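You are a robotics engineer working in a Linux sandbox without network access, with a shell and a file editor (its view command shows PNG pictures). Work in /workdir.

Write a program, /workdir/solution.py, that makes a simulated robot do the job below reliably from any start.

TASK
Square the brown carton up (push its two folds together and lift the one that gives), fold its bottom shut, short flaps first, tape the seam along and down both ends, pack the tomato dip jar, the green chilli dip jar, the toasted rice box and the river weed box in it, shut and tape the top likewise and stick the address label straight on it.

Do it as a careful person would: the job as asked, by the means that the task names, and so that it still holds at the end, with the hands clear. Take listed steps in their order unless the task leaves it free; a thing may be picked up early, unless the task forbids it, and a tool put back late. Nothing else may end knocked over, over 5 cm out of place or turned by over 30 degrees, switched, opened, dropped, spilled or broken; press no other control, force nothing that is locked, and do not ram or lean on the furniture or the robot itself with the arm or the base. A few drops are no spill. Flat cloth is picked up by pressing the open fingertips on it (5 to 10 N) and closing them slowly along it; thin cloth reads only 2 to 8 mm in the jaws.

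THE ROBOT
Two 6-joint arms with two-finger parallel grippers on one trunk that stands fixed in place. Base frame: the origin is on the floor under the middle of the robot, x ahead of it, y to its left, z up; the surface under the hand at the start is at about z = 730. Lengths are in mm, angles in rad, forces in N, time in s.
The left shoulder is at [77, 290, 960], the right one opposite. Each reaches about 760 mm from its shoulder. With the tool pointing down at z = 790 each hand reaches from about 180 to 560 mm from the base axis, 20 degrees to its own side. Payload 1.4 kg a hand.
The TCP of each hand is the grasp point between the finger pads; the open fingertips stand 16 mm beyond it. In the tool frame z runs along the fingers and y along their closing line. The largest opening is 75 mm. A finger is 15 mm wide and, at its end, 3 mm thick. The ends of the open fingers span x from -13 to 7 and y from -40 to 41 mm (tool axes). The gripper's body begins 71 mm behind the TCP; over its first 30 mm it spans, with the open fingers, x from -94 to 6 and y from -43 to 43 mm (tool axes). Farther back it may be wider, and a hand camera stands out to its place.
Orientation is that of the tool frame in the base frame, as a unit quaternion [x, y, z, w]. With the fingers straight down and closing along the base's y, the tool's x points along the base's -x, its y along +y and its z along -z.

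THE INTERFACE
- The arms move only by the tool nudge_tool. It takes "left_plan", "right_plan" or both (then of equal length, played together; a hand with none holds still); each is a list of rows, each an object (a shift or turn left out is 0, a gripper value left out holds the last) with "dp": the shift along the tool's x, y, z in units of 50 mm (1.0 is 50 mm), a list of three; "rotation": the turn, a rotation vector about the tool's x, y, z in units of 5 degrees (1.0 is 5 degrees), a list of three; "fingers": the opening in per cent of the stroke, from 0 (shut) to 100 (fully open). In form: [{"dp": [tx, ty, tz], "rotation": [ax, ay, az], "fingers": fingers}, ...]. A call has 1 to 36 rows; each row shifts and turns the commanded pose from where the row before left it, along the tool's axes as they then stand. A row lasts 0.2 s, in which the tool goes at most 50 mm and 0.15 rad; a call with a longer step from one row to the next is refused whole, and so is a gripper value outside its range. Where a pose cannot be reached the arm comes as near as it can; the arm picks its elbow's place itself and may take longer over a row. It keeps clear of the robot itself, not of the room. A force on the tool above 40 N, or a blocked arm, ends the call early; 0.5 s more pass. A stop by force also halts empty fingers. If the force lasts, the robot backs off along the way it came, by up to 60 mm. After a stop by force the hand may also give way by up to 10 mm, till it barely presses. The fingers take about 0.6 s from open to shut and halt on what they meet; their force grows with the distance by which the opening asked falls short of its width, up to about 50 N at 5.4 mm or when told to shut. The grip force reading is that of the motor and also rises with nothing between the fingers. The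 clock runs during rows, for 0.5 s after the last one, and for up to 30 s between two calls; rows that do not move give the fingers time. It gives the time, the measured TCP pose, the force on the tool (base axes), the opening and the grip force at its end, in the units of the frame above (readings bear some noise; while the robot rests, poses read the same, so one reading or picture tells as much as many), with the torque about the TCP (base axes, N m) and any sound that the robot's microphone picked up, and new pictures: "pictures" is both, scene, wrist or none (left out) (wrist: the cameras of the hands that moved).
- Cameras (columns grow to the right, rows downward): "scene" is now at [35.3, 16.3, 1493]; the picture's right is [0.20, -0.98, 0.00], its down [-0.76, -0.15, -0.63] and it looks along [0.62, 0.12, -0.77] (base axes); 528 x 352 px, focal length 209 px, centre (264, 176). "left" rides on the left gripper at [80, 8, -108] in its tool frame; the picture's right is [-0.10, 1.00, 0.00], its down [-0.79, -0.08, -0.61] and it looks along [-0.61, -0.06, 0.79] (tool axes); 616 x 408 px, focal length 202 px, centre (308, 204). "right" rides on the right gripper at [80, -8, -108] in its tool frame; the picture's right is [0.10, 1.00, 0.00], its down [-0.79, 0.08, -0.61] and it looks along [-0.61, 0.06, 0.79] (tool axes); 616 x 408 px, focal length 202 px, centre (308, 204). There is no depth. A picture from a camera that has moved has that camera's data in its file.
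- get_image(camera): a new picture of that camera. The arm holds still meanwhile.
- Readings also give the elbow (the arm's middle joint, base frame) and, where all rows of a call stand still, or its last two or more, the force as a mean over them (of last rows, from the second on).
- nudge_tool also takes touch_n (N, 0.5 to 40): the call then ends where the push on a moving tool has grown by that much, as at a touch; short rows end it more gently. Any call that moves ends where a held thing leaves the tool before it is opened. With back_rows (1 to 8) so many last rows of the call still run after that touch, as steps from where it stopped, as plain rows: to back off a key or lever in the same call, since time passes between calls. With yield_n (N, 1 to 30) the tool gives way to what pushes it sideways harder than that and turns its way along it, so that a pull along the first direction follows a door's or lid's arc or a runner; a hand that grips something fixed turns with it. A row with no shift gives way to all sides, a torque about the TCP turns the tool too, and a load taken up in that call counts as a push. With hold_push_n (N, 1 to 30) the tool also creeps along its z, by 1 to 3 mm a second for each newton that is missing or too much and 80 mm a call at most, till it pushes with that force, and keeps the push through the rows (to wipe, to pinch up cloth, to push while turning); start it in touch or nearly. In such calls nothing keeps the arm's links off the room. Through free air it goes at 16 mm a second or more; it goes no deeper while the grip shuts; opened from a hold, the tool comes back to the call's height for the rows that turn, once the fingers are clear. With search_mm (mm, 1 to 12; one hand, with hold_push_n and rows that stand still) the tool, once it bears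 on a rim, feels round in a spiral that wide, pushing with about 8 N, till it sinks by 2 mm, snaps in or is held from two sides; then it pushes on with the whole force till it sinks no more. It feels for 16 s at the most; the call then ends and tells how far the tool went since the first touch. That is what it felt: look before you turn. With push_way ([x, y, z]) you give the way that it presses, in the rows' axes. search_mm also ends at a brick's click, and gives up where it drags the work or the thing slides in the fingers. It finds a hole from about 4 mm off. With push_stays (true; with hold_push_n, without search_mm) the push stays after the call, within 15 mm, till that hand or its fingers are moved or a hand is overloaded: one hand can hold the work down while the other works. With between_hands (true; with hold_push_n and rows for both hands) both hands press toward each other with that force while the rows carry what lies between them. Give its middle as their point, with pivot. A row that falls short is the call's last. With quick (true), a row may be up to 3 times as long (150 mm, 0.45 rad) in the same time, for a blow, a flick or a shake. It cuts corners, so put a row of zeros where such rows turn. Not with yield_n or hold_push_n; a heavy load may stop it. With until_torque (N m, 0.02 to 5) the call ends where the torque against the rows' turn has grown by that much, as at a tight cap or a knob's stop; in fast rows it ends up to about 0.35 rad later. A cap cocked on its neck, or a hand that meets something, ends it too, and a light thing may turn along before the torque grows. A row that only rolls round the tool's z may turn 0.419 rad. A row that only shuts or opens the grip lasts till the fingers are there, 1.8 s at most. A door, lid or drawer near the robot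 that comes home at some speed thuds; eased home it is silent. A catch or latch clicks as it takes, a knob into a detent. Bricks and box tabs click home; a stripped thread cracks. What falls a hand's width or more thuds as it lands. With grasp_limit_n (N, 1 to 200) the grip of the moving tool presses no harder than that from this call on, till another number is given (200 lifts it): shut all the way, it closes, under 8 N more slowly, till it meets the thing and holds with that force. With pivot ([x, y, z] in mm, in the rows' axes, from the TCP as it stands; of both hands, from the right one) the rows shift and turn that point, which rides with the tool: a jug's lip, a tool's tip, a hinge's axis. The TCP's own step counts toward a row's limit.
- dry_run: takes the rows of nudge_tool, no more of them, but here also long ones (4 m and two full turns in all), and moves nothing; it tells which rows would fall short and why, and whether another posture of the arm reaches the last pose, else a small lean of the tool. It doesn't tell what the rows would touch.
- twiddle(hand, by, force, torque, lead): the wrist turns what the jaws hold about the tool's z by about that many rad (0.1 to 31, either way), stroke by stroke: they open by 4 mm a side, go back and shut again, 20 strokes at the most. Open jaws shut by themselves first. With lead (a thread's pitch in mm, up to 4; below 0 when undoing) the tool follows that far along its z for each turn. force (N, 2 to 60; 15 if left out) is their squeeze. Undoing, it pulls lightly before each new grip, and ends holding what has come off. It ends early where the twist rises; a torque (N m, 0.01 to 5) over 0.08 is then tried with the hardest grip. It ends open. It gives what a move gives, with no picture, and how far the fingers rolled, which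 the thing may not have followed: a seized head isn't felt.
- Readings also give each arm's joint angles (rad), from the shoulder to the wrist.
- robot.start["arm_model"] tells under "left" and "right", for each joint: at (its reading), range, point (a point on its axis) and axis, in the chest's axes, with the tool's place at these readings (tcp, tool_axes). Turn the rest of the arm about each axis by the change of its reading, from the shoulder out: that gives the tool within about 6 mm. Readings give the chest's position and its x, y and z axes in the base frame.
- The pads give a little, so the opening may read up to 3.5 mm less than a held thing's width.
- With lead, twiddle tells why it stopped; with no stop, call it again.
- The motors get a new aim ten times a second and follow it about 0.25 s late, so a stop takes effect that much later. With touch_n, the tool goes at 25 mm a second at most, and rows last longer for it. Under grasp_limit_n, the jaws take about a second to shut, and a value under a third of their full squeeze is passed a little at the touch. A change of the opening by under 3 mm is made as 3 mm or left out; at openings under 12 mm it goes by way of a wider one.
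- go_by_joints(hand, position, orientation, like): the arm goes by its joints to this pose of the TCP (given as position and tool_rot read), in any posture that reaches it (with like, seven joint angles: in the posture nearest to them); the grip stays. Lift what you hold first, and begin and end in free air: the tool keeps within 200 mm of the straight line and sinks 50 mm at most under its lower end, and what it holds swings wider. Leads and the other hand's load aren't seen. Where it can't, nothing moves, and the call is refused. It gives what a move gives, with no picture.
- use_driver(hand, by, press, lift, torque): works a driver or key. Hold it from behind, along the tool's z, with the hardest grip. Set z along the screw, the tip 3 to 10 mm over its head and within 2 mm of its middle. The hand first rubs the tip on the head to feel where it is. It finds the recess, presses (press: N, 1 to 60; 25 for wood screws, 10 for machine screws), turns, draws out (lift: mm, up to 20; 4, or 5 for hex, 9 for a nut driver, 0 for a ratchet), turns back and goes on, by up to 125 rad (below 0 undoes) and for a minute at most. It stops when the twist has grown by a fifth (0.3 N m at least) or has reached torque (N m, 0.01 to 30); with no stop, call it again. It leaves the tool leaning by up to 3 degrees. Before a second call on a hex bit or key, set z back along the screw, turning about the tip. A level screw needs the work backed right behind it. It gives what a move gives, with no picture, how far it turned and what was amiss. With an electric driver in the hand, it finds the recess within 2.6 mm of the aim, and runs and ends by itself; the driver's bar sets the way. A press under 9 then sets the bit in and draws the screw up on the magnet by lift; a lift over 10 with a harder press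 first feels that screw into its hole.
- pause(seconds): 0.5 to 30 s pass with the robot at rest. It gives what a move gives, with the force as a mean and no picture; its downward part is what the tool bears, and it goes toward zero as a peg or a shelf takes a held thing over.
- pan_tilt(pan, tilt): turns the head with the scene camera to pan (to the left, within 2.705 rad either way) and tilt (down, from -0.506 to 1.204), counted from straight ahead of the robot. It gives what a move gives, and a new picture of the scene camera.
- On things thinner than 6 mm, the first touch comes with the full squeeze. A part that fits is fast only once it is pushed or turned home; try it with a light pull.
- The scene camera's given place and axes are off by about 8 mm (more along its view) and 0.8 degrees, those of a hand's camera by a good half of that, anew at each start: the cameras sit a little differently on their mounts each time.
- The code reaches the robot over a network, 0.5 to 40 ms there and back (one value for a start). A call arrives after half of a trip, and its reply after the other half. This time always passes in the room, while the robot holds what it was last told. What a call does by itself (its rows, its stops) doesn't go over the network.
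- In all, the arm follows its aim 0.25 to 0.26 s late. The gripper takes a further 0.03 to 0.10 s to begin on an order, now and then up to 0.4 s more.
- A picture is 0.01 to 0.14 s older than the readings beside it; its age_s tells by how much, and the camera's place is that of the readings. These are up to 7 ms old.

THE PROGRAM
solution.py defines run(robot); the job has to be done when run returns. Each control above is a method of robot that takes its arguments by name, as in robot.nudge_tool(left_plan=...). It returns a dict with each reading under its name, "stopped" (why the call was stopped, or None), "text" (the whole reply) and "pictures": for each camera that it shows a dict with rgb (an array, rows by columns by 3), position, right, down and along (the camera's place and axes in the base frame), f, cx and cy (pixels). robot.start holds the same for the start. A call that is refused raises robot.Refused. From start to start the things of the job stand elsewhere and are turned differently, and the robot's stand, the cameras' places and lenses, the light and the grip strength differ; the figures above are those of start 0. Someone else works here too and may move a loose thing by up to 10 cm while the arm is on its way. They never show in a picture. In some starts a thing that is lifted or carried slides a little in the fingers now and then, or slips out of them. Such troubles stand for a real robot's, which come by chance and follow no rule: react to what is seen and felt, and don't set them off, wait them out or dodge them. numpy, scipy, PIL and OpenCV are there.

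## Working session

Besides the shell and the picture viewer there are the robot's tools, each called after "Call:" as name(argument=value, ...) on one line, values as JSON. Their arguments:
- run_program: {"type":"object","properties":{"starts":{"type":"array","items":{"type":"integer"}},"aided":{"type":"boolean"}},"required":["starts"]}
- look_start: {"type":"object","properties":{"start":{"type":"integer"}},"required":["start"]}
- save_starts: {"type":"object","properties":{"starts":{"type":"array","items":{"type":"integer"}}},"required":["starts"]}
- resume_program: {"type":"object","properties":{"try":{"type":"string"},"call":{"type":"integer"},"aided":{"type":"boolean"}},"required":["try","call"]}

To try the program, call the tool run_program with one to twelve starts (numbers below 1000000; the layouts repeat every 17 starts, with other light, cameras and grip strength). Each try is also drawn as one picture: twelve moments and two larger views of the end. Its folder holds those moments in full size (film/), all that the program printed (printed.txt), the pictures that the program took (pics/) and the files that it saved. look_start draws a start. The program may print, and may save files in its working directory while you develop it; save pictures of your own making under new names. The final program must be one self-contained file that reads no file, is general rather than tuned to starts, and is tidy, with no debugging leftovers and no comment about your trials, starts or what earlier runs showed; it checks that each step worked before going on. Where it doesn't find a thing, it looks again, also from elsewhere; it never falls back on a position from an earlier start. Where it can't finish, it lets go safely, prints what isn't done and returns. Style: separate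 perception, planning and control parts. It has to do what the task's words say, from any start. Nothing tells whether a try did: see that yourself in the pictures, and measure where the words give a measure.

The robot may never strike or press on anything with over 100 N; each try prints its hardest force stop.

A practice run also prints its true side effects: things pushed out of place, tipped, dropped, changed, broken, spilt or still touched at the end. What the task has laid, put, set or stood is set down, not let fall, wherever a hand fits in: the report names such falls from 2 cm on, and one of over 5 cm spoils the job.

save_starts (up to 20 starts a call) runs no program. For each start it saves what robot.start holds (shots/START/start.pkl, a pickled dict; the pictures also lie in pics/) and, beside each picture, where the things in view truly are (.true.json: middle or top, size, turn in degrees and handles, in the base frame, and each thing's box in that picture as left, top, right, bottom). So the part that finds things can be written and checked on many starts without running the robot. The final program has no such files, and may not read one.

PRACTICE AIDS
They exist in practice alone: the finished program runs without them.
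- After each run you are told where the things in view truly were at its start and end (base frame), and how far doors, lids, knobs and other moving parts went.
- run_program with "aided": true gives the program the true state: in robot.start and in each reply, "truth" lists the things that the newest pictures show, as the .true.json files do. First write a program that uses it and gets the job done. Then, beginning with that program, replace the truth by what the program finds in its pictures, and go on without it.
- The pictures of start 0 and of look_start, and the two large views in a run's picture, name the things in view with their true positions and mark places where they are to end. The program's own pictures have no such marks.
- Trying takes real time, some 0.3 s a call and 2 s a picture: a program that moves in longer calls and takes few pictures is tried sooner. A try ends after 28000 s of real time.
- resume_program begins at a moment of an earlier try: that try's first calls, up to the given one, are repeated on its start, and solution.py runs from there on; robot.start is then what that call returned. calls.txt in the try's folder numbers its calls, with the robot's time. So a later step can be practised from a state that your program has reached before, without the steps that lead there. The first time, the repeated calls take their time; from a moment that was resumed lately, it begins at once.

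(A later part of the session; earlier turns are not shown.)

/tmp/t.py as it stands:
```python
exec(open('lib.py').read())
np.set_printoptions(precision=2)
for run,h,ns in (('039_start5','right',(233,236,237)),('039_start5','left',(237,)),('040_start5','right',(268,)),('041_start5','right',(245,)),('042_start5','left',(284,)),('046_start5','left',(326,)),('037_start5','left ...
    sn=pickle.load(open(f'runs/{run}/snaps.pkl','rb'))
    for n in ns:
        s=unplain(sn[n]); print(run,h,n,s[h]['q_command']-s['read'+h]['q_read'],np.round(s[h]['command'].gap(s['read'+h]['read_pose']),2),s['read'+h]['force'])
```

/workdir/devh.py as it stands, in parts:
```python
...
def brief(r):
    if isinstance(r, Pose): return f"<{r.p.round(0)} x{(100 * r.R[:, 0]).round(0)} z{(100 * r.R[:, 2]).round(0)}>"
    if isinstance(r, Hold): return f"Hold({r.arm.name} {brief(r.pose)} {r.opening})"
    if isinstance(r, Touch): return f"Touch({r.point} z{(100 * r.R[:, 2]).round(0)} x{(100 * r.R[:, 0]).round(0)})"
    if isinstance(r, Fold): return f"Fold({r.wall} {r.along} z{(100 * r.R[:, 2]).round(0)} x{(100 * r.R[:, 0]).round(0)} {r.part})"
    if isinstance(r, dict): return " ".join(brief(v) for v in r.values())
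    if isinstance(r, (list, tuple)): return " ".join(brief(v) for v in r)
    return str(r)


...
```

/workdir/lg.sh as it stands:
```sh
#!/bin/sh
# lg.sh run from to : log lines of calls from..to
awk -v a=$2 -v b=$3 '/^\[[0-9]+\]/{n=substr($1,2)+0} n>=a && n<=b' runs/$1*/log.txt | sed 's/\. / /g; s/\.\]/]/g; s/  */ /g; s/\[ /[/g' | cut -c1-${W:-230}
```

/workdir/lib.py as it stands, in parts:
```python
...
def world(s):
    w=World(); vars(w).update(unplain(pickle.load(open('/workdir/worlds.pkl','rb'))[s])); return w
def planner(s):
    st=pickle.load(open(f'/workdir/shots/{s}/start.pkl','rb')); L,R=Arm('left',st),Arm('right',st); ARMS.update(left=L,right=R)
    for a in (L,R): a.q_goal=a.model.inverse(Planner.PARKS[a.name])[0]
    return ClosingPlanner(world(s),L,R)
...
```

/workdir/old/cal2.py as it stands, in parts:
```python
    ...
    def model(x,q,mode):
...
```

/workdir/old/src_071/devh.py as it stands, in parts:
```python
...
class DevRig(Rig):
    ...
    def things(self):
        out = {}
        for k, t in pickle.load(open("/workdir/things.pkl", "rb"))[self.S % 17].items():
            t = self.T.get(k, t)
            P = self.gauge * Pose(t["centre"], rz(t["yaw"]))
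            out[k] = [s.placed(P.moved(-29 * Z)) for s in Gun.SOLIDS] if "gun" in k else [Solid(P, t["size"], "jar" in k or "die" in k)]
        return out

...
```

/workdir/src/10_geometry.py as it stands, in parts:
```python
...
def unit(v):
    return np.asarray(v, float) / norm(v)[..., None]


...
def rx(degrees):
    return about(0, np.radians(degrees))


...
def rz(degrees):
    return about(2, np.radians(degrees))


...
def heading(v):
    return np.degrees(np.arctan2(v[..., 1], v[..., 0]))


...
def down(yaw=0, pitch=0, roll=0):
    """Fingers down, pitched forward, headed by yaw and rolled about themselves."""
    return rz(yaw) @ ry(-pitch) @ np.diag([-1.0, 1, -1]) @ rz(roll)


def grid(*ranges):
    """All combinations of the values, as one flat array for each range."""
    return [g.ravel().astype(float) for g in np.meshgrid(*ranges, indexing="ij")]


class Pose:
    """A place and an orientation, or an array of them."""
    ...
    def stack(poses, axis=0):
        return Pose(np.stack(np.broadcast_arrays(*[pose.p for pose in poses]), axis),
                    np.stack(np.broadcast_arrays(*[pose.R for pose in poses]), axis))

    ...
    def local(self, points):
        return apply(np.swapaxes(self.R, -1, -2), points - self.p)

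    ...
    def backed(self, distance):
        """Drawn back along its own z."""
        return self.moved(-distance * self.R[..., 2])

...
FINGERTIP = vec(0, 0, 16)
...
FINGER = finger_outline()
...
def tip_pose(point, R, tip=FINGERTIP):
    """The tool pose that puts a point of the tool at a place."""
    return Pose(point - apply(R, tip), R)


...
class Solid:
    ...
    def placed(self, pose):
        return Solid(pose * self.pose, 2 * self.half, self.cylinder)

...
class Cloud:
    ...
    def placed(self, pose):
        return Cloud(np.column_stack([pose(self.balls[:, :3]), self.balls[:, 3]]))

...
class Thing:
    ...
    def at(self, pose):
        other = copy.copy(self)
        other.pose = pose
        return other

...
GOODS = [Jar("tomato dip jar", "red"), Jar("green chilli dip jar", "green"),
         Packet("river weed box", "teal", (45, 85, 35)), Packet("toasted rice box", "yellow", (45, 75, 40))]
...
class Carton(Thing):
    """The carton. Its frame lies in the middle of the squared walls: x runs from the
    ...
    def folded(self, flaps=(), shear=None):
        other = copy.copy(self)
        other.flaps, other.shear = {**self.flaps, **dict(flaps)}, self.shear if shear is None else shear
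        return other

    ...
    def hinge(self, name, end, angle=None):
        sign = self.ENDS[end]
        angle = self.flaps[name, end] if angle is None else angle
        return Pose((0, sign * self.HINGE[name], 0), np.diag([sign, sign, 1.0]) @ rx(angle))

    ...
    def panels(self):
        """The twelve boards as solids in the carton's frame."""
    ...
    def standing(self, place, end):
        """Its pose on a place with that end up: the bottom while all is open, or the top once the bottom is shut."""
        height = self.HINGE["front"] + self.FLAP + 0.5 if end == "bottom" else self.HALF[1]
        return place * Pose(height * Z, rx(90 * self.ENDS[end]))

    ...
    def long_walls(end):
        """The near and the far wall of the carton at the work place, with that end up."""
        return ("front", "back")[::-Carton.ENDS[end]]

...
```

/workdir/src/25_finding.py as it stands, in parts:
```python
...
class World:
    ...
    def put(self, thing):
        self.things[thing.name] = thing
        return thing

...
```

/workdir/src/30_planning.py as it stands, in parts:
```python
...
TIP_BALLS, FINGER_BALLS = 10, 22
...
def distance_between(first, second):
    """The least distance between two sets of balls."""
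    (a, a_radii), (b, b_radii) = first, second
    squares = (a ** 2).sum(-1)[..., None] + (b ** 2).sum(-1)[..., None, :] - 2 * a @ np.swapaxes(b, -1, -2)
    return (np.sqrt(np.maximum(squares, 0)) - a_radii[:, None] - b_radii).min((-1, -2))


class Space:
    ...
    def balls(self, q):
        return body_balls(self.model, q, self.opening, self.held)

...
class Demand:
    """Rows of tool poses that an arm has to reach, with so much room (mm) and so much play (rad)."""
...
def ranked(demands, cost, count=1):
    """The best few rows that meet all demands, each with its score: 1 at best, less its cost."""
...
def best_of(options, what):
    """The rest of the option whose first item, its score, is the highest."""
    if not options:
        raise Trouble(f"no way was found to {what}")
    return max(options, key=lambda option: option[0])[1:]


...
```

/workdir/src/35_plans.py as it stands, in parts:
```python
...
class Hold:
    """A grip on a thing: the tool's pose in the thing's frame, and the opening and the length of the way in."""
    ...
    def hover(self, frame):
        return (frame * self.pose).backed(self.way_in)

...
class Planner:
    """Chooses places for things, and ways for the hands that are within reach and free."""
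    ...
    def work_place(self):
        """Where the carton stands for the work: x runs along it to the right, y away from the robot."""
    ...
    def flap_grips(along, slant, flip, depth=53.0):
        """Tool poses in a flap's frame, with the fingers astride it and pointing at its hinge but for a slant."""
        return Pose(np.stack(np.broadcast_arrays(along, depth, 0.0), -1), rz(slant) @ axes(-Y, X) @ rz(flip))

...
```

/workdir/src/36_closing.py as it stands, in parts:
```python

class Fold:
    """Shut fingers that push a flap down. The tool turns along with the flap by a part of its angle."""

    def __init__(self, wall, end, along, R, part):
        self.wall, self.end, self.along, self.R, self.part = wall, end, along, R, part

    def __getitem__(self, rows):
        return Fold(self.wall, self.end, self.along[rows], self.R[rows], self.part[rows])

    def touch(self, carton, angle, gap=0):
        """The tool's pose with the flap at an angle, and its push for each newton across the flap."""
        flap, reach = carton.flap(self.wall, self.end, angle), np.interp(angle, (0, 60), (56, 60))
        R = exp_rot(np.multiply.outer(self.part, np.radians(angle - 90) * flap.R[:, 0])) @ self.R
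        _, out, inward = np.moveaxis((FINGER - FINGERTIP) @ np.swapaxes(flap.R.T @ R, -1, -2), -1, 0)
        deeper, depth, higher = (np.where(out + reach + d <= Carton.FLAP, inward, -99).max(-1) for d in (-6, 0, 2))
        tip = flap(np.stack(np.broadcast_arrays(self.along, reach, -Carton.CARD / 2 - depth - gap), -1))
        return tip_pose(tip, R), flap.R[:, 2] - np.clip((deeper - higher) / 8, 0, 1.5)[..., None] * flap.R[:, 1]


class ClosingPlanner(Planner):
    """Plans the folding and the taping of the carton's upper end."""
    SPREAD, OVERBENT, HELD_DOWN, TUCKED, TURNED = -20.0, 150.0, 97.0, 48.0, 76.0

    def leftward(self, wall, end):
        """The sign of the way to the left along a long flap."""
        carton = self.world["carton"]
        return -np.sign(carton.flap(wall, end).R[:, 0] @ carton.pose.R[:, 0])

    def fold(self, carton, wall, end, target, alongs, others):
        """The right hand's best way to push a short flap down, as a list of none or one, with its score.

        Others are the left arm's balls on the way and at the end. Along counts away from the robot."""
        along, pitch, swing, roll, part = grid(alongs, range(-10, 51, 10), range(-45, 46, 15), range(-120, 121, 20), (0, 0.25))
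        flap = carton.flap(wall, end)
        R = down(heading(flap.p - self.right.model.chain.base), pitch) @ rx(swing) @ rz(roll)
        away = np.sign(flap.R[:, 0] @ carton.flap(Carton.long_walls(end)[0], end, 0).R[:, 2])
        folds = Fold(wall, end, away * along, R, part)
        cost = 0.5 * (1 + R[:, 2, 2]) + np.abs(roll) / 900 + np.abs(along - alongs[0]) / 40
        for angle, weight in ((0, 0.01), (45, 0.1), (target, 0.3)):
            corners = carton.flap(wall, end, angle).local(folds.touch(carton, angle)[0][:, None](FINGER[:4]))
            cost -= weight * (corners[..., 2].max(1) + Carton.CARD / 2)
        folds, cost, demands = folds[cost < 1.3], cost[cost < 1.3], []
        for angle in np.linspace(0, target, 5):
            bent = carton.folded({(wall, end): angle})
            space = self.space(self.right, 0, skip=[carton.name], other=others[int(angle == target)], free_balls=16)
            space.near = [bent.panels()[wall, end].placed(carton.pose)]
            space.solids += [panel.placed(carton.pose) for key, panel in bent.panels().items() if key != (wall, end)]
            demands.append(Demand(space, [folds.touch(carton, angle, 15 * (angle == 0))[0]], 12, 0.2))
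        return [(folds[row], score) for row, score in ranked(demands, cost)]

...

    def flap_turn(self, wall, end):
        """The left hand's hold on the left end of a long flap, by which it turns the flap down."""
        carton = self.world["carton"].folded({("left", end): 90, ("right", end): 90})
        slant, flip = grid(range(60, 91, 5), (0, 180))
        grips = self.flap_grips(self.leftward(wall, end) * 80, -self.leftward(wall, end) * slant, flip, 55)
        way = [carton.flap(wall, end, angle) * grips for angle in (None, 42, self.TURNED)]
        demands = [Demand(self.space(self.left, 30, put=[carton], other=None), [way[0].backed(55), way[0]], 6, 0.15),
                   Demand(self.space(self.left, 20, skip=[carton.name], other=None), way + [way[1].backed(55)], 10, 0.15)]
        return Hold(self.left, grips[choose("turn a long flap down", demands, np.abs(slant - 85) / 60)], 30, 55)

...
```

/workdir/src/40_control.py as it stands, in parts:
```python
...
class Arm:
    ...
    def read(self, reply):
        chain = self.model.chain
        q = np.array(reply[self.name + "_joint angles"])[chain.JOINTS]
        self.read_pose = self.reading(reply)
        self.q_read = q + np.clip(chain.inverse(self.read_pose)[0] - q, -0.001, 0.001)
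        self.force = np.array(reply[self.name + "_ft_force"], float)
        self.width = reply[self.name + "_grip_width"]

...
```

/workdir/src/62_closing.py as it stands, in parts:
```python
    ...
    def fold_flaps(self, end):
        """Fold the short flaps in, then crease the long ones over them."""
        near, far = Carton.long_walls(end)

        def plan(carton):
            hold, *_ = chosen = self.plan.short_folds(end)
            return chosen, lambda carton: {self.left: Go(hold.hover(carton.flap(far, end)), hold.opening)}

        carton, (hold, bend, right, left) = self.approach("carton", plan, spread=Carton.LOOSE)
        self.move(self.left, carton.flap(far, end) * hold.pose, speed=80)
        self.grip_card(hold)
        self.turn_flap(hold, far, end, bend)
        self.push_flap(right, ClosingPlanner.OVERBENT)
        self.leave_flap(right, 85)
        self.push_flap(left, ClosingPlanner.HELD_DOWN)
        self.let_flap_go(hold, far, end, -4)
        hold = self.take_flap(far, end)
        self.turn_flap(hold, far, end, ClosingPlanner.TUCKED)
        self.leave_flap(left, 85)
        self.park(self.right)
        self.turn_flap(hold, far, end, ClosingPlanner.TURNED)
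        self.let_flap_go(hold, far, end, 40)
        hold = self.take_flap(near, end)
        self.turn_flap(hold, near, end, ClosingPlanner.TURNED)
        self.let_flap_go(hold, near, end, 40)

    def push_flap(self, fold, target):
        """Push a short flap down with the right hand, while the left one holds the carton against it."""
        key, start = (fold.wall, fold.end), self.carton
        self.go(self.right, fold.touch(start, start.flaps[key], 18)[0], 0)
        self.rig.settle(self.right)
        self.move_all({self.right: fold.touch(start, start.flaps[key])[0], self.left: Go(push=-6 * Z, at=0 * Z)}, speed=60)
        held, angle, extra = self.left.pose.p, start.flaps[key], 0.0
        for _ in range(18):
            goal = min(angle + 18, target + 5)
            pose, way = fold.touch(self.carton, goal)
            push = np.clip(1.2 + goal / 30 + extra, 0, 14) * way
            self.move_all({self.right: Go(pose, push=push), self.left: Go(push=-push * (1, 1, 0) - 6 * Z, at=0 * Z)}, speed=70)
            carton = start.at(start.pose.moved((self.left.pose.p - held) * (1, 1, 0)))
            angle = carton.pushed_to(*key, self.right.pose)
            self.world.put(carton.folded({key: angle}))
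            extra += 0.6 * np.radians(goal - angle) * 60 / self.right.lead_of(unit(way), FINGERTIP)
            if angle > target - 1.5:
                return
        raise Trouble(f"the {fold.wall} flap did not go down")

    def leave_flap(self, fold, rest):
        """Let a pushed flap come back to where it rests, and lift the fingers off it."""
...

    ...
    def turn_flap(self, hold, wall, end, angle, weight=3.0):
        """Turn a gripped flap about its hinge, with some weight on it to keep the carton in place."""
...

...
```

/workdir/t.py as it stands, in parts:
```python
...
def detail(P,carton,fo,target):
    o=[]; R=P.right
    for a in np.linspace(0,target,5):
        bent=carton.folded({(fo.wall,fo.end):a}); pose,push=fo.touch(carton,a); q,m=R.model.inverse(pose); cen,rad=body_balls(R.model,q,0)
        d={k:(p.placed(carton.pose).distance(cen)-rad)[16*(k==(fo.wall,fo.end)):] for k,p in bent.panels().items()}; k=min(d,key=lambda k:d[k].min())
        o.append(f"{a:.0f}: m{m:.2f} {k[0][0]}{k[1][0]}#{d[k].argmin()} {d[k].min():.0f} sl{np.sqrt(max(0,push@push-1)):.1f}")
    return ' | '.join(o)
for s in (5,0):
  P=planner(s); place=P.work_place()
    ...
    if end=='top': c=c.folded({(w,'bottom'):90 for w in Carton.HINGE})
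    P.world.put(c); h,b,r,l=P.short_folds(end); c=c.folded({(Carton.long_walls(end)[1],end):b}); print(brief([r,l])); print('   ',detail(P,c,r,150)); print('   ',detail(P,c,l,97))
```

Call:
resume_program(try="076_start5", call=191, aided=true)

```text
start 5: the program ran to its end; ended at 246 s after 44 calls; force stops 0; side effects: carton back bottom is still touched; carton right is still touched; picture: runs/078_start5/film.png
truly, at the start (base frame, mm): brown carton middle [442.0, -131.0, 732.0], turned -83.0 degrees; tomato dip jar middle [474.0, 133.0, 763.0], turned -75.0 degrees; brown carton inside top [400.0, -136.0, 808.0], turned -83.0 degrees; green chilli dip jar middle [381.0, 132.0, 763.0], turned -157.0 degrees; toasted rice box middle [627.0, 25.0, 750.0], turned 73.0 degrees; river weed box middle [582.0, 121.0, 747.0], turned -123.0 degrees; address label middle [736.0, 132.0, 805.0], turned -97.0 degrees; brown carton left bottom flap middle [356.0, -112.0, 738.0], turned to 0.0 degrees (shut 90.0, open 0.0); brown carton front bottom flap middle [356.0, -142.0, 732.0], turned to 0.0 degrees (shut 90.0, open 0.0); brown carton left wall middle [438.0, -101.0, 738.0], turned to 2.0 degrees (shut 90.0, open 0.0); brown carton back bottom flap middle [376.0, -291.0, 741.0], turned to 0.0 degrees (shut 90.0, open 0.0); black die middle [516.0, 440.0, 742.0], turned -90.0 degrees; brass die middle [516.0, 360.0, 742.0], turned -90.0 degrees; brown carton back wall middle [461.0, -280.0, 741.0], turned to 178.0 degrees (shut 90.0, open 0.0); brown carton left top flap middle [520.0, -91.0, 738.0], turned to 0.0 degrees (shut 90.0, open 0.0); brown carton front top flap middle [528.0, -120.0, 732.0], turned to 0.0 degrees (shut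 90.0, open 0.0)
truly, at the end (base frame, mm): brown carton middle [435.0, -86.0, 865.0], turned -48.0 degrees; tomato dip jar middle [464.0, 170.0, 763.0], turned -75.0 degrees; brown carton inside top [495.0, -31.0, 898.0], turned -48.0 degrees; green chilli dip jar middle [381.0, 132.0, 763.0], turned -157.0 degrees; toasted rice box middle [627.0, 25.0, 750.0], turned 73.0 degrees; river weed box middle [582.0, 121.0, 747.0], turned -123.0 degrees; address label middle [736.0, 132.0, 805.0], turned -97.0 degrees; brown carton back bottom flap middle [596.0, -96.0, 941.0], turned to -10.4 degrees (shut 90.0, open 0.0); brown carton right wall middle [580.0, -177.0, 863.0], turned to 38.9 degrees (shut 90.0, open 0.0); brown carton right top flap middle [574.0, -186.0, 782.0], turned to -1.1 degrees (shut 90.0, open 0.0); brown carton right bottom flap middle [585.0, -169.0, 945.0], turned to 1.3 degrees (shut 90.0, open 0.0); brown carton back wall middle [585.0, -108.0, 857.0], turned to 141.1 degrees (shut 90.0, open 0.0); brown carton back top flap middle [579.0, -117.0, 771.0], turned to 1.2 degrees (shut 90.0, open 0.0); brown carton front bottom flap middle [441.0, -78.0, 951.0], turned to 0.0 degrees (shut 90.0, open 0.0); brown carton left bottom flap middle [447.0, -9.0, 940.0], turned to 0.0 degrees (shut 90.0, open 0.0); brown carton left wall middle [441.0, -17.0, 858.0], turned to 38.9 degrees (shut 90.0, open 0.0)
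truly, parts that move: brown carton left bottom flap turns from 90 (shut) to 0 (open) degrees: 0 at the start, 0 to 0 on the way, 0 at the end; brown carton front bottom flap turns from 90 (shut) to 0 (open) degrees: 0 at the start, 0 to 0 on the way, 0 at the end; brown carton left wall turns from 90 (shut) to 0 (open) degrees: 2 at the start, 2 to 85.4 on the way, 38.9 at the end; brown carton back bottom flap turns from 90 (shut) to 0 (open) degrees: 0 at the start, -16.8 to 0 on the way, -10.4 at the end; brown carton back wall turns from 90 (shut) to 0 (open) degrees: 178 at the start, 94.6 to 178 on the way, 141.1 at the end; brown carton left top flap turns from 90 (shut) to 0 (open) degrees: 0 at the start, 0 to 0 on the way, 0 at the end; brown carton front top flap turns from 90 (shut) to 0 (open) degrees: 0 at the start, -0.2 to 0 on the way, -0.2 at the end; brown carton right bottom flap turns from 90 (shut) to 0 (open) degrees: -0 at the start, -0 to 5.4 on the way, 1.3 at the end
[235] !! Trouble('a move ended early: stopped in row 6 (left hand): the arm was blocked; the commanded pose is now the measured one') fold_flaps:2330 push_flap:2355 move_all:1966 move:1767 spy:2565 play:2479 play:1830
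calls 235
```

```bash
cd /workdir && W=200 ./lg.sh 078 202 230 | grep -v Trace | head -34
```

```text
[202] L [545 -95 947] lag[0 -2 -3] w2.6
[203] L [555 -89 948] lag[-3 -4 -5] p[-0 -0 -3] F[1 -1 5] w2.6
[204] TRUE carton [498 -159 857] yaw -51 Y[-3 -3 -100] sh 85 Bb=-16
[205] R [621 -241 952] lag[-1 -2 0] w0.0
[206] TRUE carton [498 -159 857] yaw -51 Y[-3 -3 -100] sh 85 Bb=-16
[207] R [621 -243 953] lag[-1 -0 -0] w0.0
[208] TRUE carton [498 -159 857] yaw -51 Y[-3 -2 -100] sh 85 Bb=-16
[209] R [620 -243 954] lag[1 0 -2] w0.0
[210] TRUE carton [498 -159 857] yaw -51 Y[-3 -2 -100] sh 85 Bb=-16
[211] R [618 -243 948] lag[2 0 5] w0.0
[212] TRUE carton [498 -159 857] yaw -51 Y[-3 -2 -100] sh 85 Bb=-16
[213] L [558 -89 950] lag[-6 -3 -8] p[-0 -0 -6] F[3 0 8] w2.6 R [608 -230 948] lag[2 2 5] w0.0
[214] TRUE carton [499 -158 857] yaw -51 Y[-3 -3 -100] sh 85 Bb=-16
[215] L [558 -89 949] lag[-6 -3 -7] p[1 -1 -6] F[2 0 9] w2.6 R [596 -215 946] lag[4 3 8] p[-1 1 -1] F[-1 -2 -2] w0.0
[216] TRUE carton [477 -110 857] yaw -51 Y[-3 -3 -100] sh 65 Rb=4 Bb=-16
[217] L [557 -89 949] lag[-6 -4 -7] p[1 -2 -6] F[1 2 8] w2.6 R [586 -203 941] lag[2 8 7] p[-1 2 -1] F[-0 -3 0] w0.0
[218] TRUE carton [472 -68 856] yaw -51 Y[-4 -3 -100] sh 49 Rb=5 Bb=-16
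[219] L [558 -89 949] lag[-6 -4 -7] p[1 -1 -6] F[1 2 8] w2.6 R [569 -190 925] lag[9 8 13] p[-1 1 -2] F[2 -2 2] w0.0
[220] TRUE carton [478 -34 855] yaw -51 Y[-4 -3 -100] sh 36 Rb=3 Bb=-16
[221] L [560 -87 950] lag[-9 -5 -7] p[0 -0 -6] F[-1 3 8] w2.6 R [565 -182 903] lag[6 12 8] p[-0 0 -3] F[1 -1 5] w0.0
[222] TRUE carton [483 -21 854] yaw -50 Y[-3 -2 -100] sh 31 Bb=-17
[223] L [570 -78 949] lag[-19 -14 -7] p[-1 1 -6] F[-2 3 5] w2.6 R [586 -167 904] lag[-13 -2 -21] p[1 -1 -3] F[-1 0 7] w0.0
[224] TRUE carton [498 6 852] yaw -49 Y[-7 -6 -100] sh 22 Rt=-3 Bb=-13 Bt=4
[225] L [572 -77 949] lag[-21 -16 -7] p[-1 1 -6] F[3 0 6] w2.6 R [588 -164 904] lag[-5 4 -20] p[1 -1 -4] F[-4 -0 8] w0.0
[226] TRUE carton [500 8 851] yaw -49 Y[-8 -7 -99] sh 22 Rt=-3 Bb=-12 Bt=4
[227] L [573 -76 950] lag[-22 -16 -8] p[-1 1 -6] F[3 1 8] w2.6 R [590 -162 905] lag[-5 4 -21] p[1 -1 -6] F[-3 0 10] w0.0
[228] TRUE carton [501 10 850] yaw -48 Y[-8 -7 -99] sh 21 Rt=-3 Bb=-11 Bt=4
[229] L [573 -76 949] lag[-22 -16 -7] p[-1 2 -6] F[1 3 6] w2.6 R [591 -161 905] lag[-6 3 -20] p[1 -2 -7] F[-6 0 12] w0.0
[230] TRUE carton [502 12 851] yaw -48 Y[-8 -7 -99] sh 21 Rt=-3 Bb=-11 Bt=4
```

```bash
cd /workdir && cat last.sh mont.py; ls runs/078*/film runs/078*/pics | head -40
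```

```text
#!/bin/sh
# last.sh n cols scale [pattern]: montage of the last n pictures of the newest run
d=${D:-$(ls -d runs/*/ | tail -1)}; python mont.py pics/a.png $2 $3 $(ls $d/pics/*$4.png | grep -v /000_ | tail -$1)
import sys
from PIL import Image, ImageDraw
import os
# usage: mont.py out cols scale files...
out,cols,sc=sys.argv[1],int(sys.argv[2]),float(sys.argv[3]); fs=sys.argv[4:]
ims=[Image.open(f).convert('RGB') for f in fs]
ims=[i.resize((int(i.width*sc),int(i.height*sc)),Image.LANCZOS) for i in ims]
w=max(i.width for i in ims);h=max(i.height for i in ims)
W=Image.new('RGB',(w*cols,h*((len(ims)+cols-1)//cols)))
d=ImageDraw.Draw(W)
for k,i in enumerate(ims):
    W.paste(i,((k%cols)*w,(k//cols)*h)); d.text(((k%cols)*w+3,(k//cols)*h+3),os.path.basename(fs[k]),fill=(255,255,0))
W.save(out)
runs/078_start5/film:
00_211s.png
01_220s.png
02_227s.png
03_232s.png
04_234s.png
05_236s.png
06_237s.png
07_239s.png
08_241s.png
09_243s.png
10_243s.png
11_246s.png

runs/078_start5/pics:
225_scene.json
225_scene.png
229_left.json
229_left.png
230_scene.json
230_scene.png
238_scene.json
238_scene.png
240_scene.json
240_scene.png
242_scene.json
242_scene.png
244_scene.json
244_scene.png
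246_scene.json
246_scene.png
248_scene.json
248_scene.png
250_scene.json
250_scene.png
252_scene.json
252_scene.png
254_scene.json
254_scene.png
256_scene.json
```

```bash
cd /workdir && awk '/^RESUME *= *\(/{p=1} p' runs/035*/solution.py | awk '/^def main/{m=1} m||/^RESUME/' | cut -c1-220 | head; grep -n -A16 '^def press_flap' runs/037*/solution.py | cut -c1-240; cut -c1-170 runs/035*/printed.txt | head -24;  cut -c1-170 runs/037*/printed.txt | head -20
```

```text
RESUME=('034_start5',100)
def main(b):
    L,R=b.left,b.right
    c=b.box('held'); c.shear=89
    c=press_flap(b,c,R,'right','bottom',L,k=1.3)
1270:def press_flap(b,c,arm,wall,end,holder=None,steps=((0,15,30),(45,60),(75,90),(105,120),(135,)),along=0,over=4,stay=False,k=1):
1271-    up=c.pose.R[:,1]*Carton.ENDS[end]; inward=c.pose.R@c.wall(wall)[0].R[:,2]; side=cross(inward,up)
1272-    l0,l1,s,r=grid((-20,-10,0,10),(0,10,20,30),range(-36,37,6),range(-30,31,15))
1273-    def at(a,k,off=0):
1274-        t=np.clip((a-35)/35,0,1); lean=l0[k]+(l1[k]-l0[k])*np.clip((a-30)/60,0,1)
1275-        Rm=axes(-up+np.tan(np.radians(lean))[...,None]*inward+np.tan(np.radians(s[k]))[...,None]*side,-inward)@rz(r[k])
1276-        pt=c.pose(c.flap(wall,end,a)((along,(75-over)*(1-t)+63*t,-2)))+off*up
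1277-        return tip_pose(pt,Rm,vec(-27,0,-5)*(1-t)+vec(-3,0,16)*t)
1278-    m=np.ones(len(s))
1279-    for a,off in ((0,30),(30,0),(60,0),(90,0),(115,0),(135,0)):
1280-        if a>steps[-1][-1]: break
1281-        kk=np.nonzero(m>0)[0]; c2=c.copy(); c2.flaps[wall,end]=a
1282-        for w in ('front','back'): c2.flaps[w,end]-=10*(wall in ('left','right'))
1283-        sp=b.space(arm,0); P=c2.panels(); P.pop((wall,end)); sp.solids+=[s_.placed(c.pose) for s_ in P.values()]
1284-        m[kk]=np.minimum(m[kk],sp.rate(at(a,kk,off)[:,None],enough=6,supple=.15))
1285-    i=int(np.argmax(m-np.abs(r)/300-np.abs(l0+10)/100-np.abs(s)/300)); print('fold',l0[i],l1[i],s[i],r[i],round(m[i],2)); h=arm.name
1286-    b.go(arm,at(0,i,30),0,carton=c); b.settle(arm)
[101] held box [ 430. -139.  854.] X [   1. -100.    0.] Y [   0.   -0. -100.] shear 82 Bb=-4
fold -10.0 0.0 6.0 0.0 1.0
[106] F[-3. -1. -5.] | R tip[ 434.7 -279.4  963.2] lag[-1.8  0.3 -9.3] F[1. 0. 5.] w0.0
[107] F[ 5.  2. -3.] | R tip[ 434.8 -280.3  963.1] lag[-1.9  1.2 -9.2] F[-2. -0.  6.] w0.0
[108] F[ 6.  1. -5.] | R tip[ 435.6 -280.3  963.3] lag[-2.7  1.2 -9.4] F[0. 1. 8.] w0.0
[109]  box [ 431. -139.  854.] X [   1. -100.   -0.] Y [  -0.    0. -100.] shear 82 Bb=-4
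[110] F[ 4.  2. -9.] | R tip[ 441.8 -240.7  951.7] lag[ -8.8 -19.9   0.3] F[-1.  1.  9.] w0.0
[111] F[ 7.  2. -4.] | R tip[ 436.7 -247.2  943.4] lag[ -3.7 -13.5   8.5] F[ 1. -0.  5.] w0.0
[112] F[ 5.  2. -3.] | R tip[ 433.2 -255.6  945.3] lag[-0.1 -5.   6.7] F[1. 0. 5.] w0.0
[113]  box [ 431. -140.  854.] X [   1. -100.    0.] Y [  -0.   -0. -100.] shear 82 Rb=27 Bb=-4
[114] F[ 4.  4. -3.] | R tip[ 434.2 -244.7  939.7] lag[-1.1  1.4  5.7] F[ 0. -2.  5.] w0.0
[115] F[-0.  3. -3.] | R tip[ 432.8 -244.9  940.4] lag[0.3 1.5 5. ] F[ 1. -2.  4.] w0.0
[116] F[ 1.  3. -1.] | R tip[ 432.6 -244.5  940.6] lag[0.5 1.2 4.7] F[2. 0. 2.] w0.0
[117]  box [ 431. -140.  854.] X [   1. -100.    0.] Y [   0.    0. -100.] shear 83 Rb=35 Bb=-4
[118] F[ 2.  4. -2.] | R tip[ 426.4 -224.2  934.7] lag[6.5 2.6 1.9] F[ 0. -2.  2.] w0.0
[119] F[ 4.  4. -1.] | R tip[ 426.1 -223.2  934. ] lag[6.8 1.6 2.6] F[-0. -2.  1.] w0.0
[120] F[ 5.  5. -0.] | R tip[ 427.1 -222.6  933.8] lag[5.8 1.  2.8] F[ 1. -3.  2.] w0.0
[121]  box [ 432. -139.  854.] X [   2. -100.    0.] Y [   0.   -0. -100.] shear 94 Rb=42 Bb=-4
[122] F[ 5.  8. -2.] | R tip[ 430.9 -215.3  929.4] lag[ 1.3 13.6 -1.4] F[-0. -4.  4.] w0.0
[123] F[ 3.  8. -3.] | R tip[ 433.8 -213.2  930.5] lag[-1.5 11.5 -2.4] F[-0. -6.  5.] w0.0
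[124] F[ 1.  7. -4.] | R tip[ 435.2 -211.3  932.2] lag[-3.   9.6 -4.1] F[-0. -5.  5.] w0.0
[125]  box [ 433. -138.  854.] X [   2. -100.   -0.] Y [  -0.    0. -100.] shear 94 Rb=48 Bb=-4
[126] F[-2.  6. -9.] | R tip[ 437.5 -203.7  925.9] lag[-5.7 14.1 -8.8] F[ 2. -5. 11.] w0.0
[127] F[-0.  8. -9.] | R tip[ 438.1 -203.1  924.9] lag[-6.3 13.6 -7.7] F[ 1. -9.  8.] w0.0
[163] held box [ 441. -139.  854.] X [   1. -100.    0.] Y [   0.    0. -100.] shear 86 Rb=73 Bb=-5
fold 10.0 20.0 -18.0 -15.0 1.0
[168] F[-11.  12.  -6.] | L tip[441.9 -12.6 945.2] lag[-0.1 -0.4 -1.7] F[ 2. -1.  2.] w0.0
[169]  box [ 440. -139.  854.] X [   2. -100.    0.] Y [   0.   -0. -100.] shear 86 Rb=73 Bb=-5
[170] F[ 12. -16.   8.] | L tip[440.3 -33.9 943.3] lag[ 0.5  2.5 -1.7] F[0. 1. 2.] w0.0
[171] F[ 26. -31.  17.] | L tip[438.3 -51.  932.3] lag[1.6 2.3 2.8] F[-3.  6.  0.] w0.0
[172] F[ 31. -40.  18.] | L tip[439.7 -52.5 929.2] lag[ -1.1 -15.9  -0.1] F[-1.  7.  3.] w0.0
[173]  box [ 442. -140.  854.] X [   0. -100.   -0.] Y [  -0.    0. -100.] shear 86 Rb=73 Bb=-7 Lb=33
[174] F[ 24. -32.  13.] | L tip[440.3 -56.8 930.1] lag[ -1.7 -11.6  -1. ] F[2. 4. 5.] w0.0
[175] F[ 22. -32.  12.] | L tip[442.  -59.2 929.9] lag[-3.4 -9.2 -0.8] F[1. 6. 4.] w0.0
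[176] F[ 20. -33.   8.] | L tip[443.4 -62.6 929.5] lag[ -6.4 -22.3  -5.1] F[2. 7. 7.] w0.0
[177]  box [ 445. -144.  854.] X [  -0. -100.    0.] Y [  -0.   -0. -100.] shear 86 Rb=73 Bb=-8 Lb=43
[178] F[ 25. -40.  11.] | L tip[444.1 -64.6 925.6] lag[ -7.2 -20.3  -1.3] F[-0. 11.  6.] w0.0
[179] F[ 26. -44.  12.] | L tip[444.2 -64.3 925.2] lag[ -7.2 -20.6  -0.9] F[ 1. 13.  7.] w0.0
[180] F[ 26. -44.   7.] | L tip[446.4 -67.8 922.7] lag[-10.5 -26.8  -7. ] F[ 0. 15. 11.] w0.0
[181]  box [ 448. -145.  854.] X [  -1. -100.    0.] Y [   0.   -0. -100.] shear 86 Fb=-2 Rb=73 Bb=-7 Lb=55
[182] F[ 21. -41.   4.] | L tip[446.8 -67.7 922. ] lag[-10.9 -26.9  -6.3] F[ 1. 16. 10.] w0.0
[183] F[ 14. -34.   0.] | L tip[446.7 -67.4 921.3] lag[-10.8 -27.2  -5.6] F[ 2. 16. 11.] w0.0
[184] F[  8. -24.  -9.] | L tip[448.2 -70.  920.6] lag[-12.4 -27.3 -21.3] F[ 3. 14. 17.] w0.0
[185]  box [ 448. -145.  854.] X [  -1. -100.    0.] Y [   0.   -0. -100.] shear 86 Fb=-2 Rb=73 Bb=-7 Lb=60
```

```bash
cd /workdir && python - <<'E'
p='src/36_closing.py'; s=open(p).read()
a=s.index("class Fold:"); b=s.index("class ClosingPlanner")
s=s[:a]+'''class Fold:
    """Shut fingers, in one orientation, that push a flap down at some place along its hinge."""

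    def __init__(self, wall, end, along, R):
        self.wall, self.end, self.along, self.R = wall, end, along, R

    def __getitem__(self, rows):
        return Fold(self.wall, self.end, self.along[rows], self.R[rows])

    def touch(self, carton, angle, gap=0):
        """The tool's pose with the flap at an angle, and its push for each newton across the flap."""
        flap, reach = carton.flap(self.wall, self.end, angle), np.interp(angle, (30, 90), (54, 60))
        _, out, inward = np.moveaxis((FINGER - FINGERTIP) @ np.swapaxes(flap.R.T @ self.R, -1, -2), -1, 0)
        deeper, depth, higher = (np.where(out + reach + d <= Carton.FLAP, inward, -99).max(-1) for d in (-4, 0, 4))
        tip = flap(np.stack(np.broadcast_arrays(self.along, reach, -Carton.CARD / 2 - depth), -1))
        push = flap.R[:, 2] - np.clip((deeper - higher) / 8, 0, 2.5)[..., None] * flap.R[:, 1]
        return tip_pose(tip - gap * unit(push), self.R), push


'''+s[b:]
a=s.index("    def fold(self"); b=s.index("    def flap_turn")
s=s[:a]+'''    def fold(self, carton, wall, end, target, alongs, slope, others):
        """The right hand's best way to push a short flap down, as a list of none or one, with its score.

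        Along counts away from the robot. The fingers' back meets the upright flap's edge at about a slope:
        the flatter it lies, the more it presses the carton to the table. Others are the left arm's balls
        on the way and at the end."""
        along, pitch, swing, roll = grid(alongs, range(-10, 51, 6), range(-42, 43, 7), range(-120, 121, 15))
        flap = carton.flap(wall, end)
        R = down(heading(flap.p - self.right.model.chain.base), pitch) @ rx(swing) @ rz(roll)
        folds = Fold(wall, end, np.sign(flap.R[:, 0] @ carton.flap(Carton.long_walls(end)[0], end, 0).R[:, 2]) * along, R)
        corners = carton.flap(wall, end, target).local(folds.touch(carton, target)[0][:, None](FINGER[:4]))
        cost = 0.5 * (1 + R[:, 2, 2]) + np.abs(roll) / 900 + np.abs(along - alongs[0]) / 150
        cost += np.abs(folds.touch(carton, 0)[1][:, 2] + slope) * slope / 3 - 0.3 * (corners[..., 2].max(1) + Carton.CARD / 2)
        folds, cost, demands = folds[cost < 1], cost[cost < 1], []
        for angle in np.linspace(0, target, 5):
            bent = carton.folded({(wall, end): angle})
            space = self.space(self.right, 0, skip=[carton.name], other=others[int(angle == target)], free_balls=FINGER_BALLS)
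            space.near = [bent.panels()[wall, end].placed(carton.pose)]
            space.solids += [panel.placed(carton.pose) for key, panel in bent.panels().items() if key != (wall, end)]
            demands.append(Demand(space, [folds.touch(carton, angle)[0]], 10, 0.2))
        return [(folds[row], score) for row, score in ranked(demands, cost)]

    def short_folds(self, end):
        """The left hand's hold on the far flap, and the right hand's folds of both short flaps."""
        carton, far = self.world["carton"], Carton.long_walls(end)[1]
        along, slant, flip = grid((40, 55), (35, 45, 55), (0, 180))
        grips = self.flap_grips(self.leftward(far, end) * along, -self.leftward(far, end) * slant, flip)
        spread, options = carton.folded({(far, end): self.SPREAD, ("right", end): 85}), []
        entry, poses = carton.flap(far, end) * grips, spread.flap(far, end) * grips
        demand = Demand(self.space(self.left, 40, other=None), [entry.backed(55), entry], 8, 0.2)
        turn = self.flap_turn(far, end)
        sweep = self.left.balls([turn.hover(spread.flap(far, end))] + [
            spread.flap(far, end, angle) * turn.pose for angle in (self.SPREAD, 20, self.TUCKED)], turn.opening)
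        for row, merit in ranked([demand], np.abs(slant - 45) / 200 + along / 300, 2):
            holding = self.left.balls([entry[row], poses[row]], 4)
            both = np.concatenate([holding[0], sweep[0]]), holding[1]
            for left, score in self.fold(spread, "left", end, self.HELD_DOWN, (-30, -38), 0.8, (holding, both)):
                for right, other in self.fold(carton, "right", end, self.OVERBENT, (40, 25, 10), 2.0, (holding, holding)):
                    options.append((merit + score + other, Hold(self.left, grips[row], 40, 55), right, left))
        return best_of(options, "fold the short flaps")

'''+s[b:]
s=s.replace("= -20.0, 150.0,","= -16.0, 150.0,")
open(p,'w').write(s)
p='src/30_planning.py'; s=open(p).read()
s=s.replace('''    (a, a_radii), (b, b_radii) = first, second
''','''    (a, a_radii), (b, b_radii) = first, second
    b, b_radii = b.reshape(-1, 3), np.resize(b_radii, b.size // 3)
''').replace("(b ** 2).sum(-1)[..., None, :] - 2 * a @ np.swapaxes(b, -1, -2)","(b ** 2).sum(-1) - 2 * a @ b.T")
open(p,'w').write(s)
p='src/62_closing.py'; s=open(p).read()
s=s.replace("(hold, bend, right, left)","(hold, right, left)").replace('''        self.turn_flap(hold, far, end, bend)
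        self.push_flap(right, ClosingPlanner.OVERBENT)
        self.leave_flap(right, 85)
''','''        self.push_flap(right, ClosingPlanner.OVERBENT)
        self.leave_flap(right, 85)
        self.turn_flap(hold, far, end, ClosingPlanner.SPREAD)
''').replace("1.2 + goal / 30 + extra","1.8 + goal / 22 + extra")
open(p,'w').write(s)
s=open('devh.py').read().replace(" {r.part})",")"); open('devh.py','w').write(s)
s=open('t.py').read().replace("h,b,r,l=P.short_folds(end); c=c.folded({(Carton.long_walls(end)[1],end):b});","h,r,l=P.short_folds(end);").replace("[16*(k==","[22*(k==").replace("print('   ',detail(P,c,l,97))","print('   ',detail(P,c.folded({(Carton.long_walls(end)[1],end):-16}),l,97))"); open('t.py','w').write(s)
E
grep -n "other=balls\|other=" src/35_plans.py | head -3; python t.py; ./mk.sh 5
```

```text
57:    def space(self, arm, opening=None, put=(), touch=(), skip=(), other="as it is", **options):
144:        return [Demand(self.space(arm, 8 + 8 * side, touch=[World.TOP], skip=skip, other=None, free_balls=FINGER_BALLS),
202:            for right, merit in self.press(self.right, points[second[i]], frames, self.space(self.right, 0, other=None, **room)):
5 3s ok calls 289Traceback (most recent call last):
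  File "/workdir/t.py", line 15, in <module>
    P.world.put(c); h,r,l=P.short_folds(end); print(brief([r,l])); print('   ',detail(P,c,r,150)); print('   ',detail(P,c.folded({(Carton.long_walls(end)[1],end):-16}),l,97))
                          ~~~~~~~~~~~~~^^^^^
  File "<string>", line 2530, in wrapped
  File "<string>", line 1596, in short_folds
  File "<string>", line 1187, in best_of
lib.Trouble: no way was found to fold the short flaps
```

```bash
cd /workdir && python - <<'E'
p='src/30_planning.py'; s=open(p).read()
s=s.replace('''    b, b_radii = b.reshape(-1, 3), np.resize(b_radii, b.size // 3)
''','').replace("(b ** 2).sum(-1) - 2 * a @ b.T","(b ** 2).sum(-1)[..., None, :] - 2 * a @ np.swapaxes(b, -1, -2)")
open(p,'w').write(s)
s=open('t.py').read()
s=s.replace("for s in (5,0):","""old=ClosingPlanner.fold
def f(self,carton,wall,end,target,*a):
    r=old(self,carton,wall,end,target,*a); print(end,wall,brief(r)); 
    if r: print('     ',detail(self,carton,r[0][0],target))
    return r
ClosingPlanner.fold=f
for s in (5,0):""")
s=s[:s.index("    P.world.put(c);")]+"""    P.world.put(c)
    try: P.short_folds(end)
    except Trouble as e: print(e)
"""
open('t.py','w').write(s)
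E
python t.py
```

```text
bottom left 
bottom left 
no way was found to fold the short flaps
top left 
top left 
no way was found to fold the short flaps
bottom left 
bottom left 
no way was found to fold the short flaps
top left 
top left 
no way was found to fold the short flaps
```

```bash
cd /workdir && cat > t2.py <<'E'
exec(open('t.py').read().split("old=")[0])
P=planner(5); place=P.work_place(); L=P.left
for g in GOODS: del P.world.things[g.name]
end='bottom'; c=Carton(Pose(),88); c=c.at(c.standing(place,end)); P.world.put(c); far='back'
park=L.balls([Planner.PARKS['left']],0)
sp=c.folded({(far,end):-16,('right',end):85})
for sl in (0,.8,2):
    r=P.fold(sp,'left',end,97,(-30,-38),sl,(park,park)); print(sl,brief(r),r and detail(P,sp,r[0][0],97))
r=P.fold(c,'right',end,150,(40,25,10),2,(park,park)); print(brief(r),r and detail(P,c,r[0][0],150))
E
python t2.py
```

```text
0 Fold(left -30.0 z[ 12.   7. -99.] x[-85. -51. -14.]) 0.9951340343707693 0: m0.25 lb#7 36 sl0.2 | 24: m0.25 fb#15 35 sl0.0 | 48: m0.29 fb#21 31 sl0.0 | 73: m0.36 fb#29 28 sl0.0 | 97: m0.45 fb#39 22 sl0.0
0.8 Fold(left -30.0 z[  5.  18. -98.] x[-95. -28. -10.]) 0.9189804551114222 0: m0.26 lb#7 34 sl0.6 | 24: m0.24 fb#21 33 sl0.1 | 48: m0.26 fb#21 29 sl0.0 | 73: m0.33 fb#29 23 sl0.0 | 97: m0.41 fb#39 12 sl0.0
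2 Fold(left -30.0 z[-13.  59. -79.] x[-83. -50. -24.]) 0.31929121267292304 0: m0.34 lb#7 23 sl1.4 | 24: m0.23 fb#21 28 sl0.4 | 48: m0.20 fb#39 22 sl0.0 | 73: m0.22 fb#39 11 sl0.0 | 97: m0.29 fb#40 8 sl0.0
Fold(right -40.0 z[ 51.  18. -84.] x[ 38. -92.   4.]) 0.6908523883723785 0: m0.23 rb#2 18 sl1.8 | 38: m0.34 bb#2 29 sl0.1 | 75: m0.41 bb#26 26 sl0.0 | 112: m0.41 fb#48 10 sl0.0 | 150: m0.37 fb#44 12 sl0.0
```

```bash
cd /workdir && python - <<'E'
p='src/36_closing.py'; s=open(p).read()
s=s.replace('''            holding = self.left.balls([entry[row], poses[row]], 4)
''','''            upright, holding = self.left.balls([entry[row]], 4), self.left.balls([poses[row]], 4)
''').replace("2.0, (holding, holding))","2.0, (upright, upright))")
open(p,'w').write(s)
E
python t.py
```

```text
bottom left Fold(left -30.0 z[  1.  42. -91.] x[-66. -68. -32.]) 0.8927257104504703
      0: m0.40 lb#7 30 sl0.6 | 24: m0.35 fb#18 29 sl0.1 | 48: m0.35 fb#18 25 sl0.0 | 73: m0.39 fb#25 18 sl0.0 | 97: m0.48 fb#41 10 sl0.0
bottom right Fold(right -40.0 z[ 49.  30. -82.] x[ 44. -89.  -6.]) -0.2997069531651815
      0: m0.20 rb#2 19 sl1.6 | 38: m0.30 bb#2 30 sl0.0 | 75: m0.36 fb#41 24 sl0.4 | 112: m0.37 fb#48 13 sl0.0 | 150: m0.33 fb#44 4 sl0.0
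bottom left Fold(left -30.0 z[  1.  42. -91.] x[-66. -68. -32.]) 0.8927257104504703
      0: m0.40 lb#7 30 sl0.6 | 24: m0.35 fb#18 29 sl0.1 | 48: m0.35 fb#18 25 sl0.0 | 73: m0.39 fb#25 18 sl0.0 | 97: m0.48 fb#41 10 sl0.0
bottom right Fold(right -40.0 z[ 49.  30. -82.] x[ 44. -89.  -6.]) -0.029861258791472944
      0: m0.20 rb#2 19 sl1.6 | 38: m0.30 bb#2 30 sl0.0 | 75: m0.36 fb#41 24 sl0.4 | 112: m0.37 fb#48 13 sl0.0 | 150: m0.33 fb#44 4 sl0.0
top left Fold(left -30.0 z[  1.  42. -91.] x[-83. -50. -24.]) 0.9084580744214119
      0: m0.67 bt#21 29 sl0.6 | 24: m0.61 bt#21 30 sl0.1 | 48: m0.61 bt#21 28 sl0.0 | 73: m0.64 bt#39 21 sl0.0 | 97: m0.71 bt#39 11 sl0.0
top right Fold(right -40.0 z[ 37.  40. -84.] x[ 48. -86. -20.]) -0.12118089676861832
      0: m0.17 rt#2 26 sl0.9 | 38: m0.26 ft#2 32 sl0.0 | 75: m0.32 bt#41 22 sl0.1 | 112: m0.33 bt#41 20 sl0.0 | 150: m0.29 bt#43 8 sl0.0
top left Fold(left -30.0 z[  1.  42. -91.] x[-83. -50. -24.]) 0.9084580744214119
      0: m0.67 bt#21 29 sl0.6 | 24: m0.61 bt#21 30 sl0.1 | 48: m0.61 bt#21 28 sl0.0 | 73: m0.64 bt#39 21 sl0.0 | 97: m0.71 bt#39 11 sl0.0
top right Fold(right -25.0 z[ 30.  28. -91.] x[ 42. -90. -13.]) 0.2236643848424248
      0: m0.20 rt#2 30 sl1.2 | 38: m0.30 rt#3 39 sl0.0 | 75: m0.36 bt#41 24 sl0.3 | 112: m0.36 bt#41 17 sl0.0 | 150: m0.32 bt#41 18 sl0.0
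bottom left Fold(left -30.0 z[ -8.  51. -86.] x[-81. -54. -24.]) 0.8888646070155505
      0: m0.41 lb#7 27 sl0.9 | 24: m0.34 fb#21 29 sl0.3 | 48: m0.33 fb#29 26 sl0.0 | 73: m0.36 fb#39 17 sl0.0 | 97: m0.44 fb#40 10 sl0.0
bottom right Fold(right -40.0 z[ 48.  30. -82.] x[ 45. -89.  -6.]) -0.25021100922075123
      0: m0.19 rb#2 19 sl1.6 | 38: m0.31 bb#2 30 sl0.0 | 75: m0.38 fb#41 24 sl0.5 | 112: m0.38 fb#48 14 sl0.0 | 150: m0.34 fb#44 4 sl0.0
bottom left Fold(left -30.0 z[ -8.  51. -86.] x[-81. -54. -24.]) 0.8888646070155505
      0: m0.41 lb#7 27 sl0.9 | 24: m0.34 fb#21 29 sl0.3 | 48: m0.33 fb#29 26 sl0.0 | 73: m0.36 fb#39 17 sl0.0 | 97: m0.44 fb#40 10 sl0.0
bottom right Fold(right -40.0 z[ 48.  30. -82.] x[ 45. -89.  -6.]) -0.053970514703511
      0: m0.19 rb#2 19 sl1.6 | 38: m0.31 bb#2 30 sl0.0 | 75: m0.38 fb#41 24 sl0.5 | 112: m0.38 fb#48 14 sl0.0 | 150: m0.34 fb#44 4 sl0.0
top left Fold(left -30.0 z[ -1.  42. -91.] x[-81. -54. -24.]) 0.9104645485248426
      0: m0.71 lt#7 30 sl0.6 | 24: m0.66 bt#21 30 sl0.1 | 48: m0.65 bt#21 29 sl0.0 | 73: m0.69 bt#29 23 sl0.0 | 97: m0.76 bt#39 14 sl0.0
top right Fold(right -40.0 z[ 37.  40. -84.] x[ 49. -85. -20.]) -0.14168908919828738
      0: m0.16 rt#2 26 sl0.9 | 38: m0.27 ft#2 32 sl0.0 | 75: m0.33 bt#41 22 sl0.1 | 112: m0.34 bt#41 20 sl0.0 | 150: m0.29 bt#43 8 sl0.0
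top left Fold(left -30.0 z[ -1.  42. -91.] x[-81. -54. -24.]) 0.9104645485248426
      0: m0.71 lt#7 30 sl0.6 | 24: m0.66 bt#21 30 sl0.1 | 48: m0.65 bt#21 29 sl0.0 | 73: m0.69 bt#29 23 sl0.0 | 97: m0.76 bt#39 14 sl0.0
top right Fold(right -40.0 z[ 37.  40. -84.] x[ 49. -85. -20.]) -0.30791467682609475
      0: m0.16 rt#2 26 sl0.9 | 38: m0.27 ft#2 32 sl0.0 | 75: m0.33 bt#41 22 sl0.1 | 112: m0.34 bt#41 20 sl0.0 | 150: m0.29 bt#43 8 sl0.0
```

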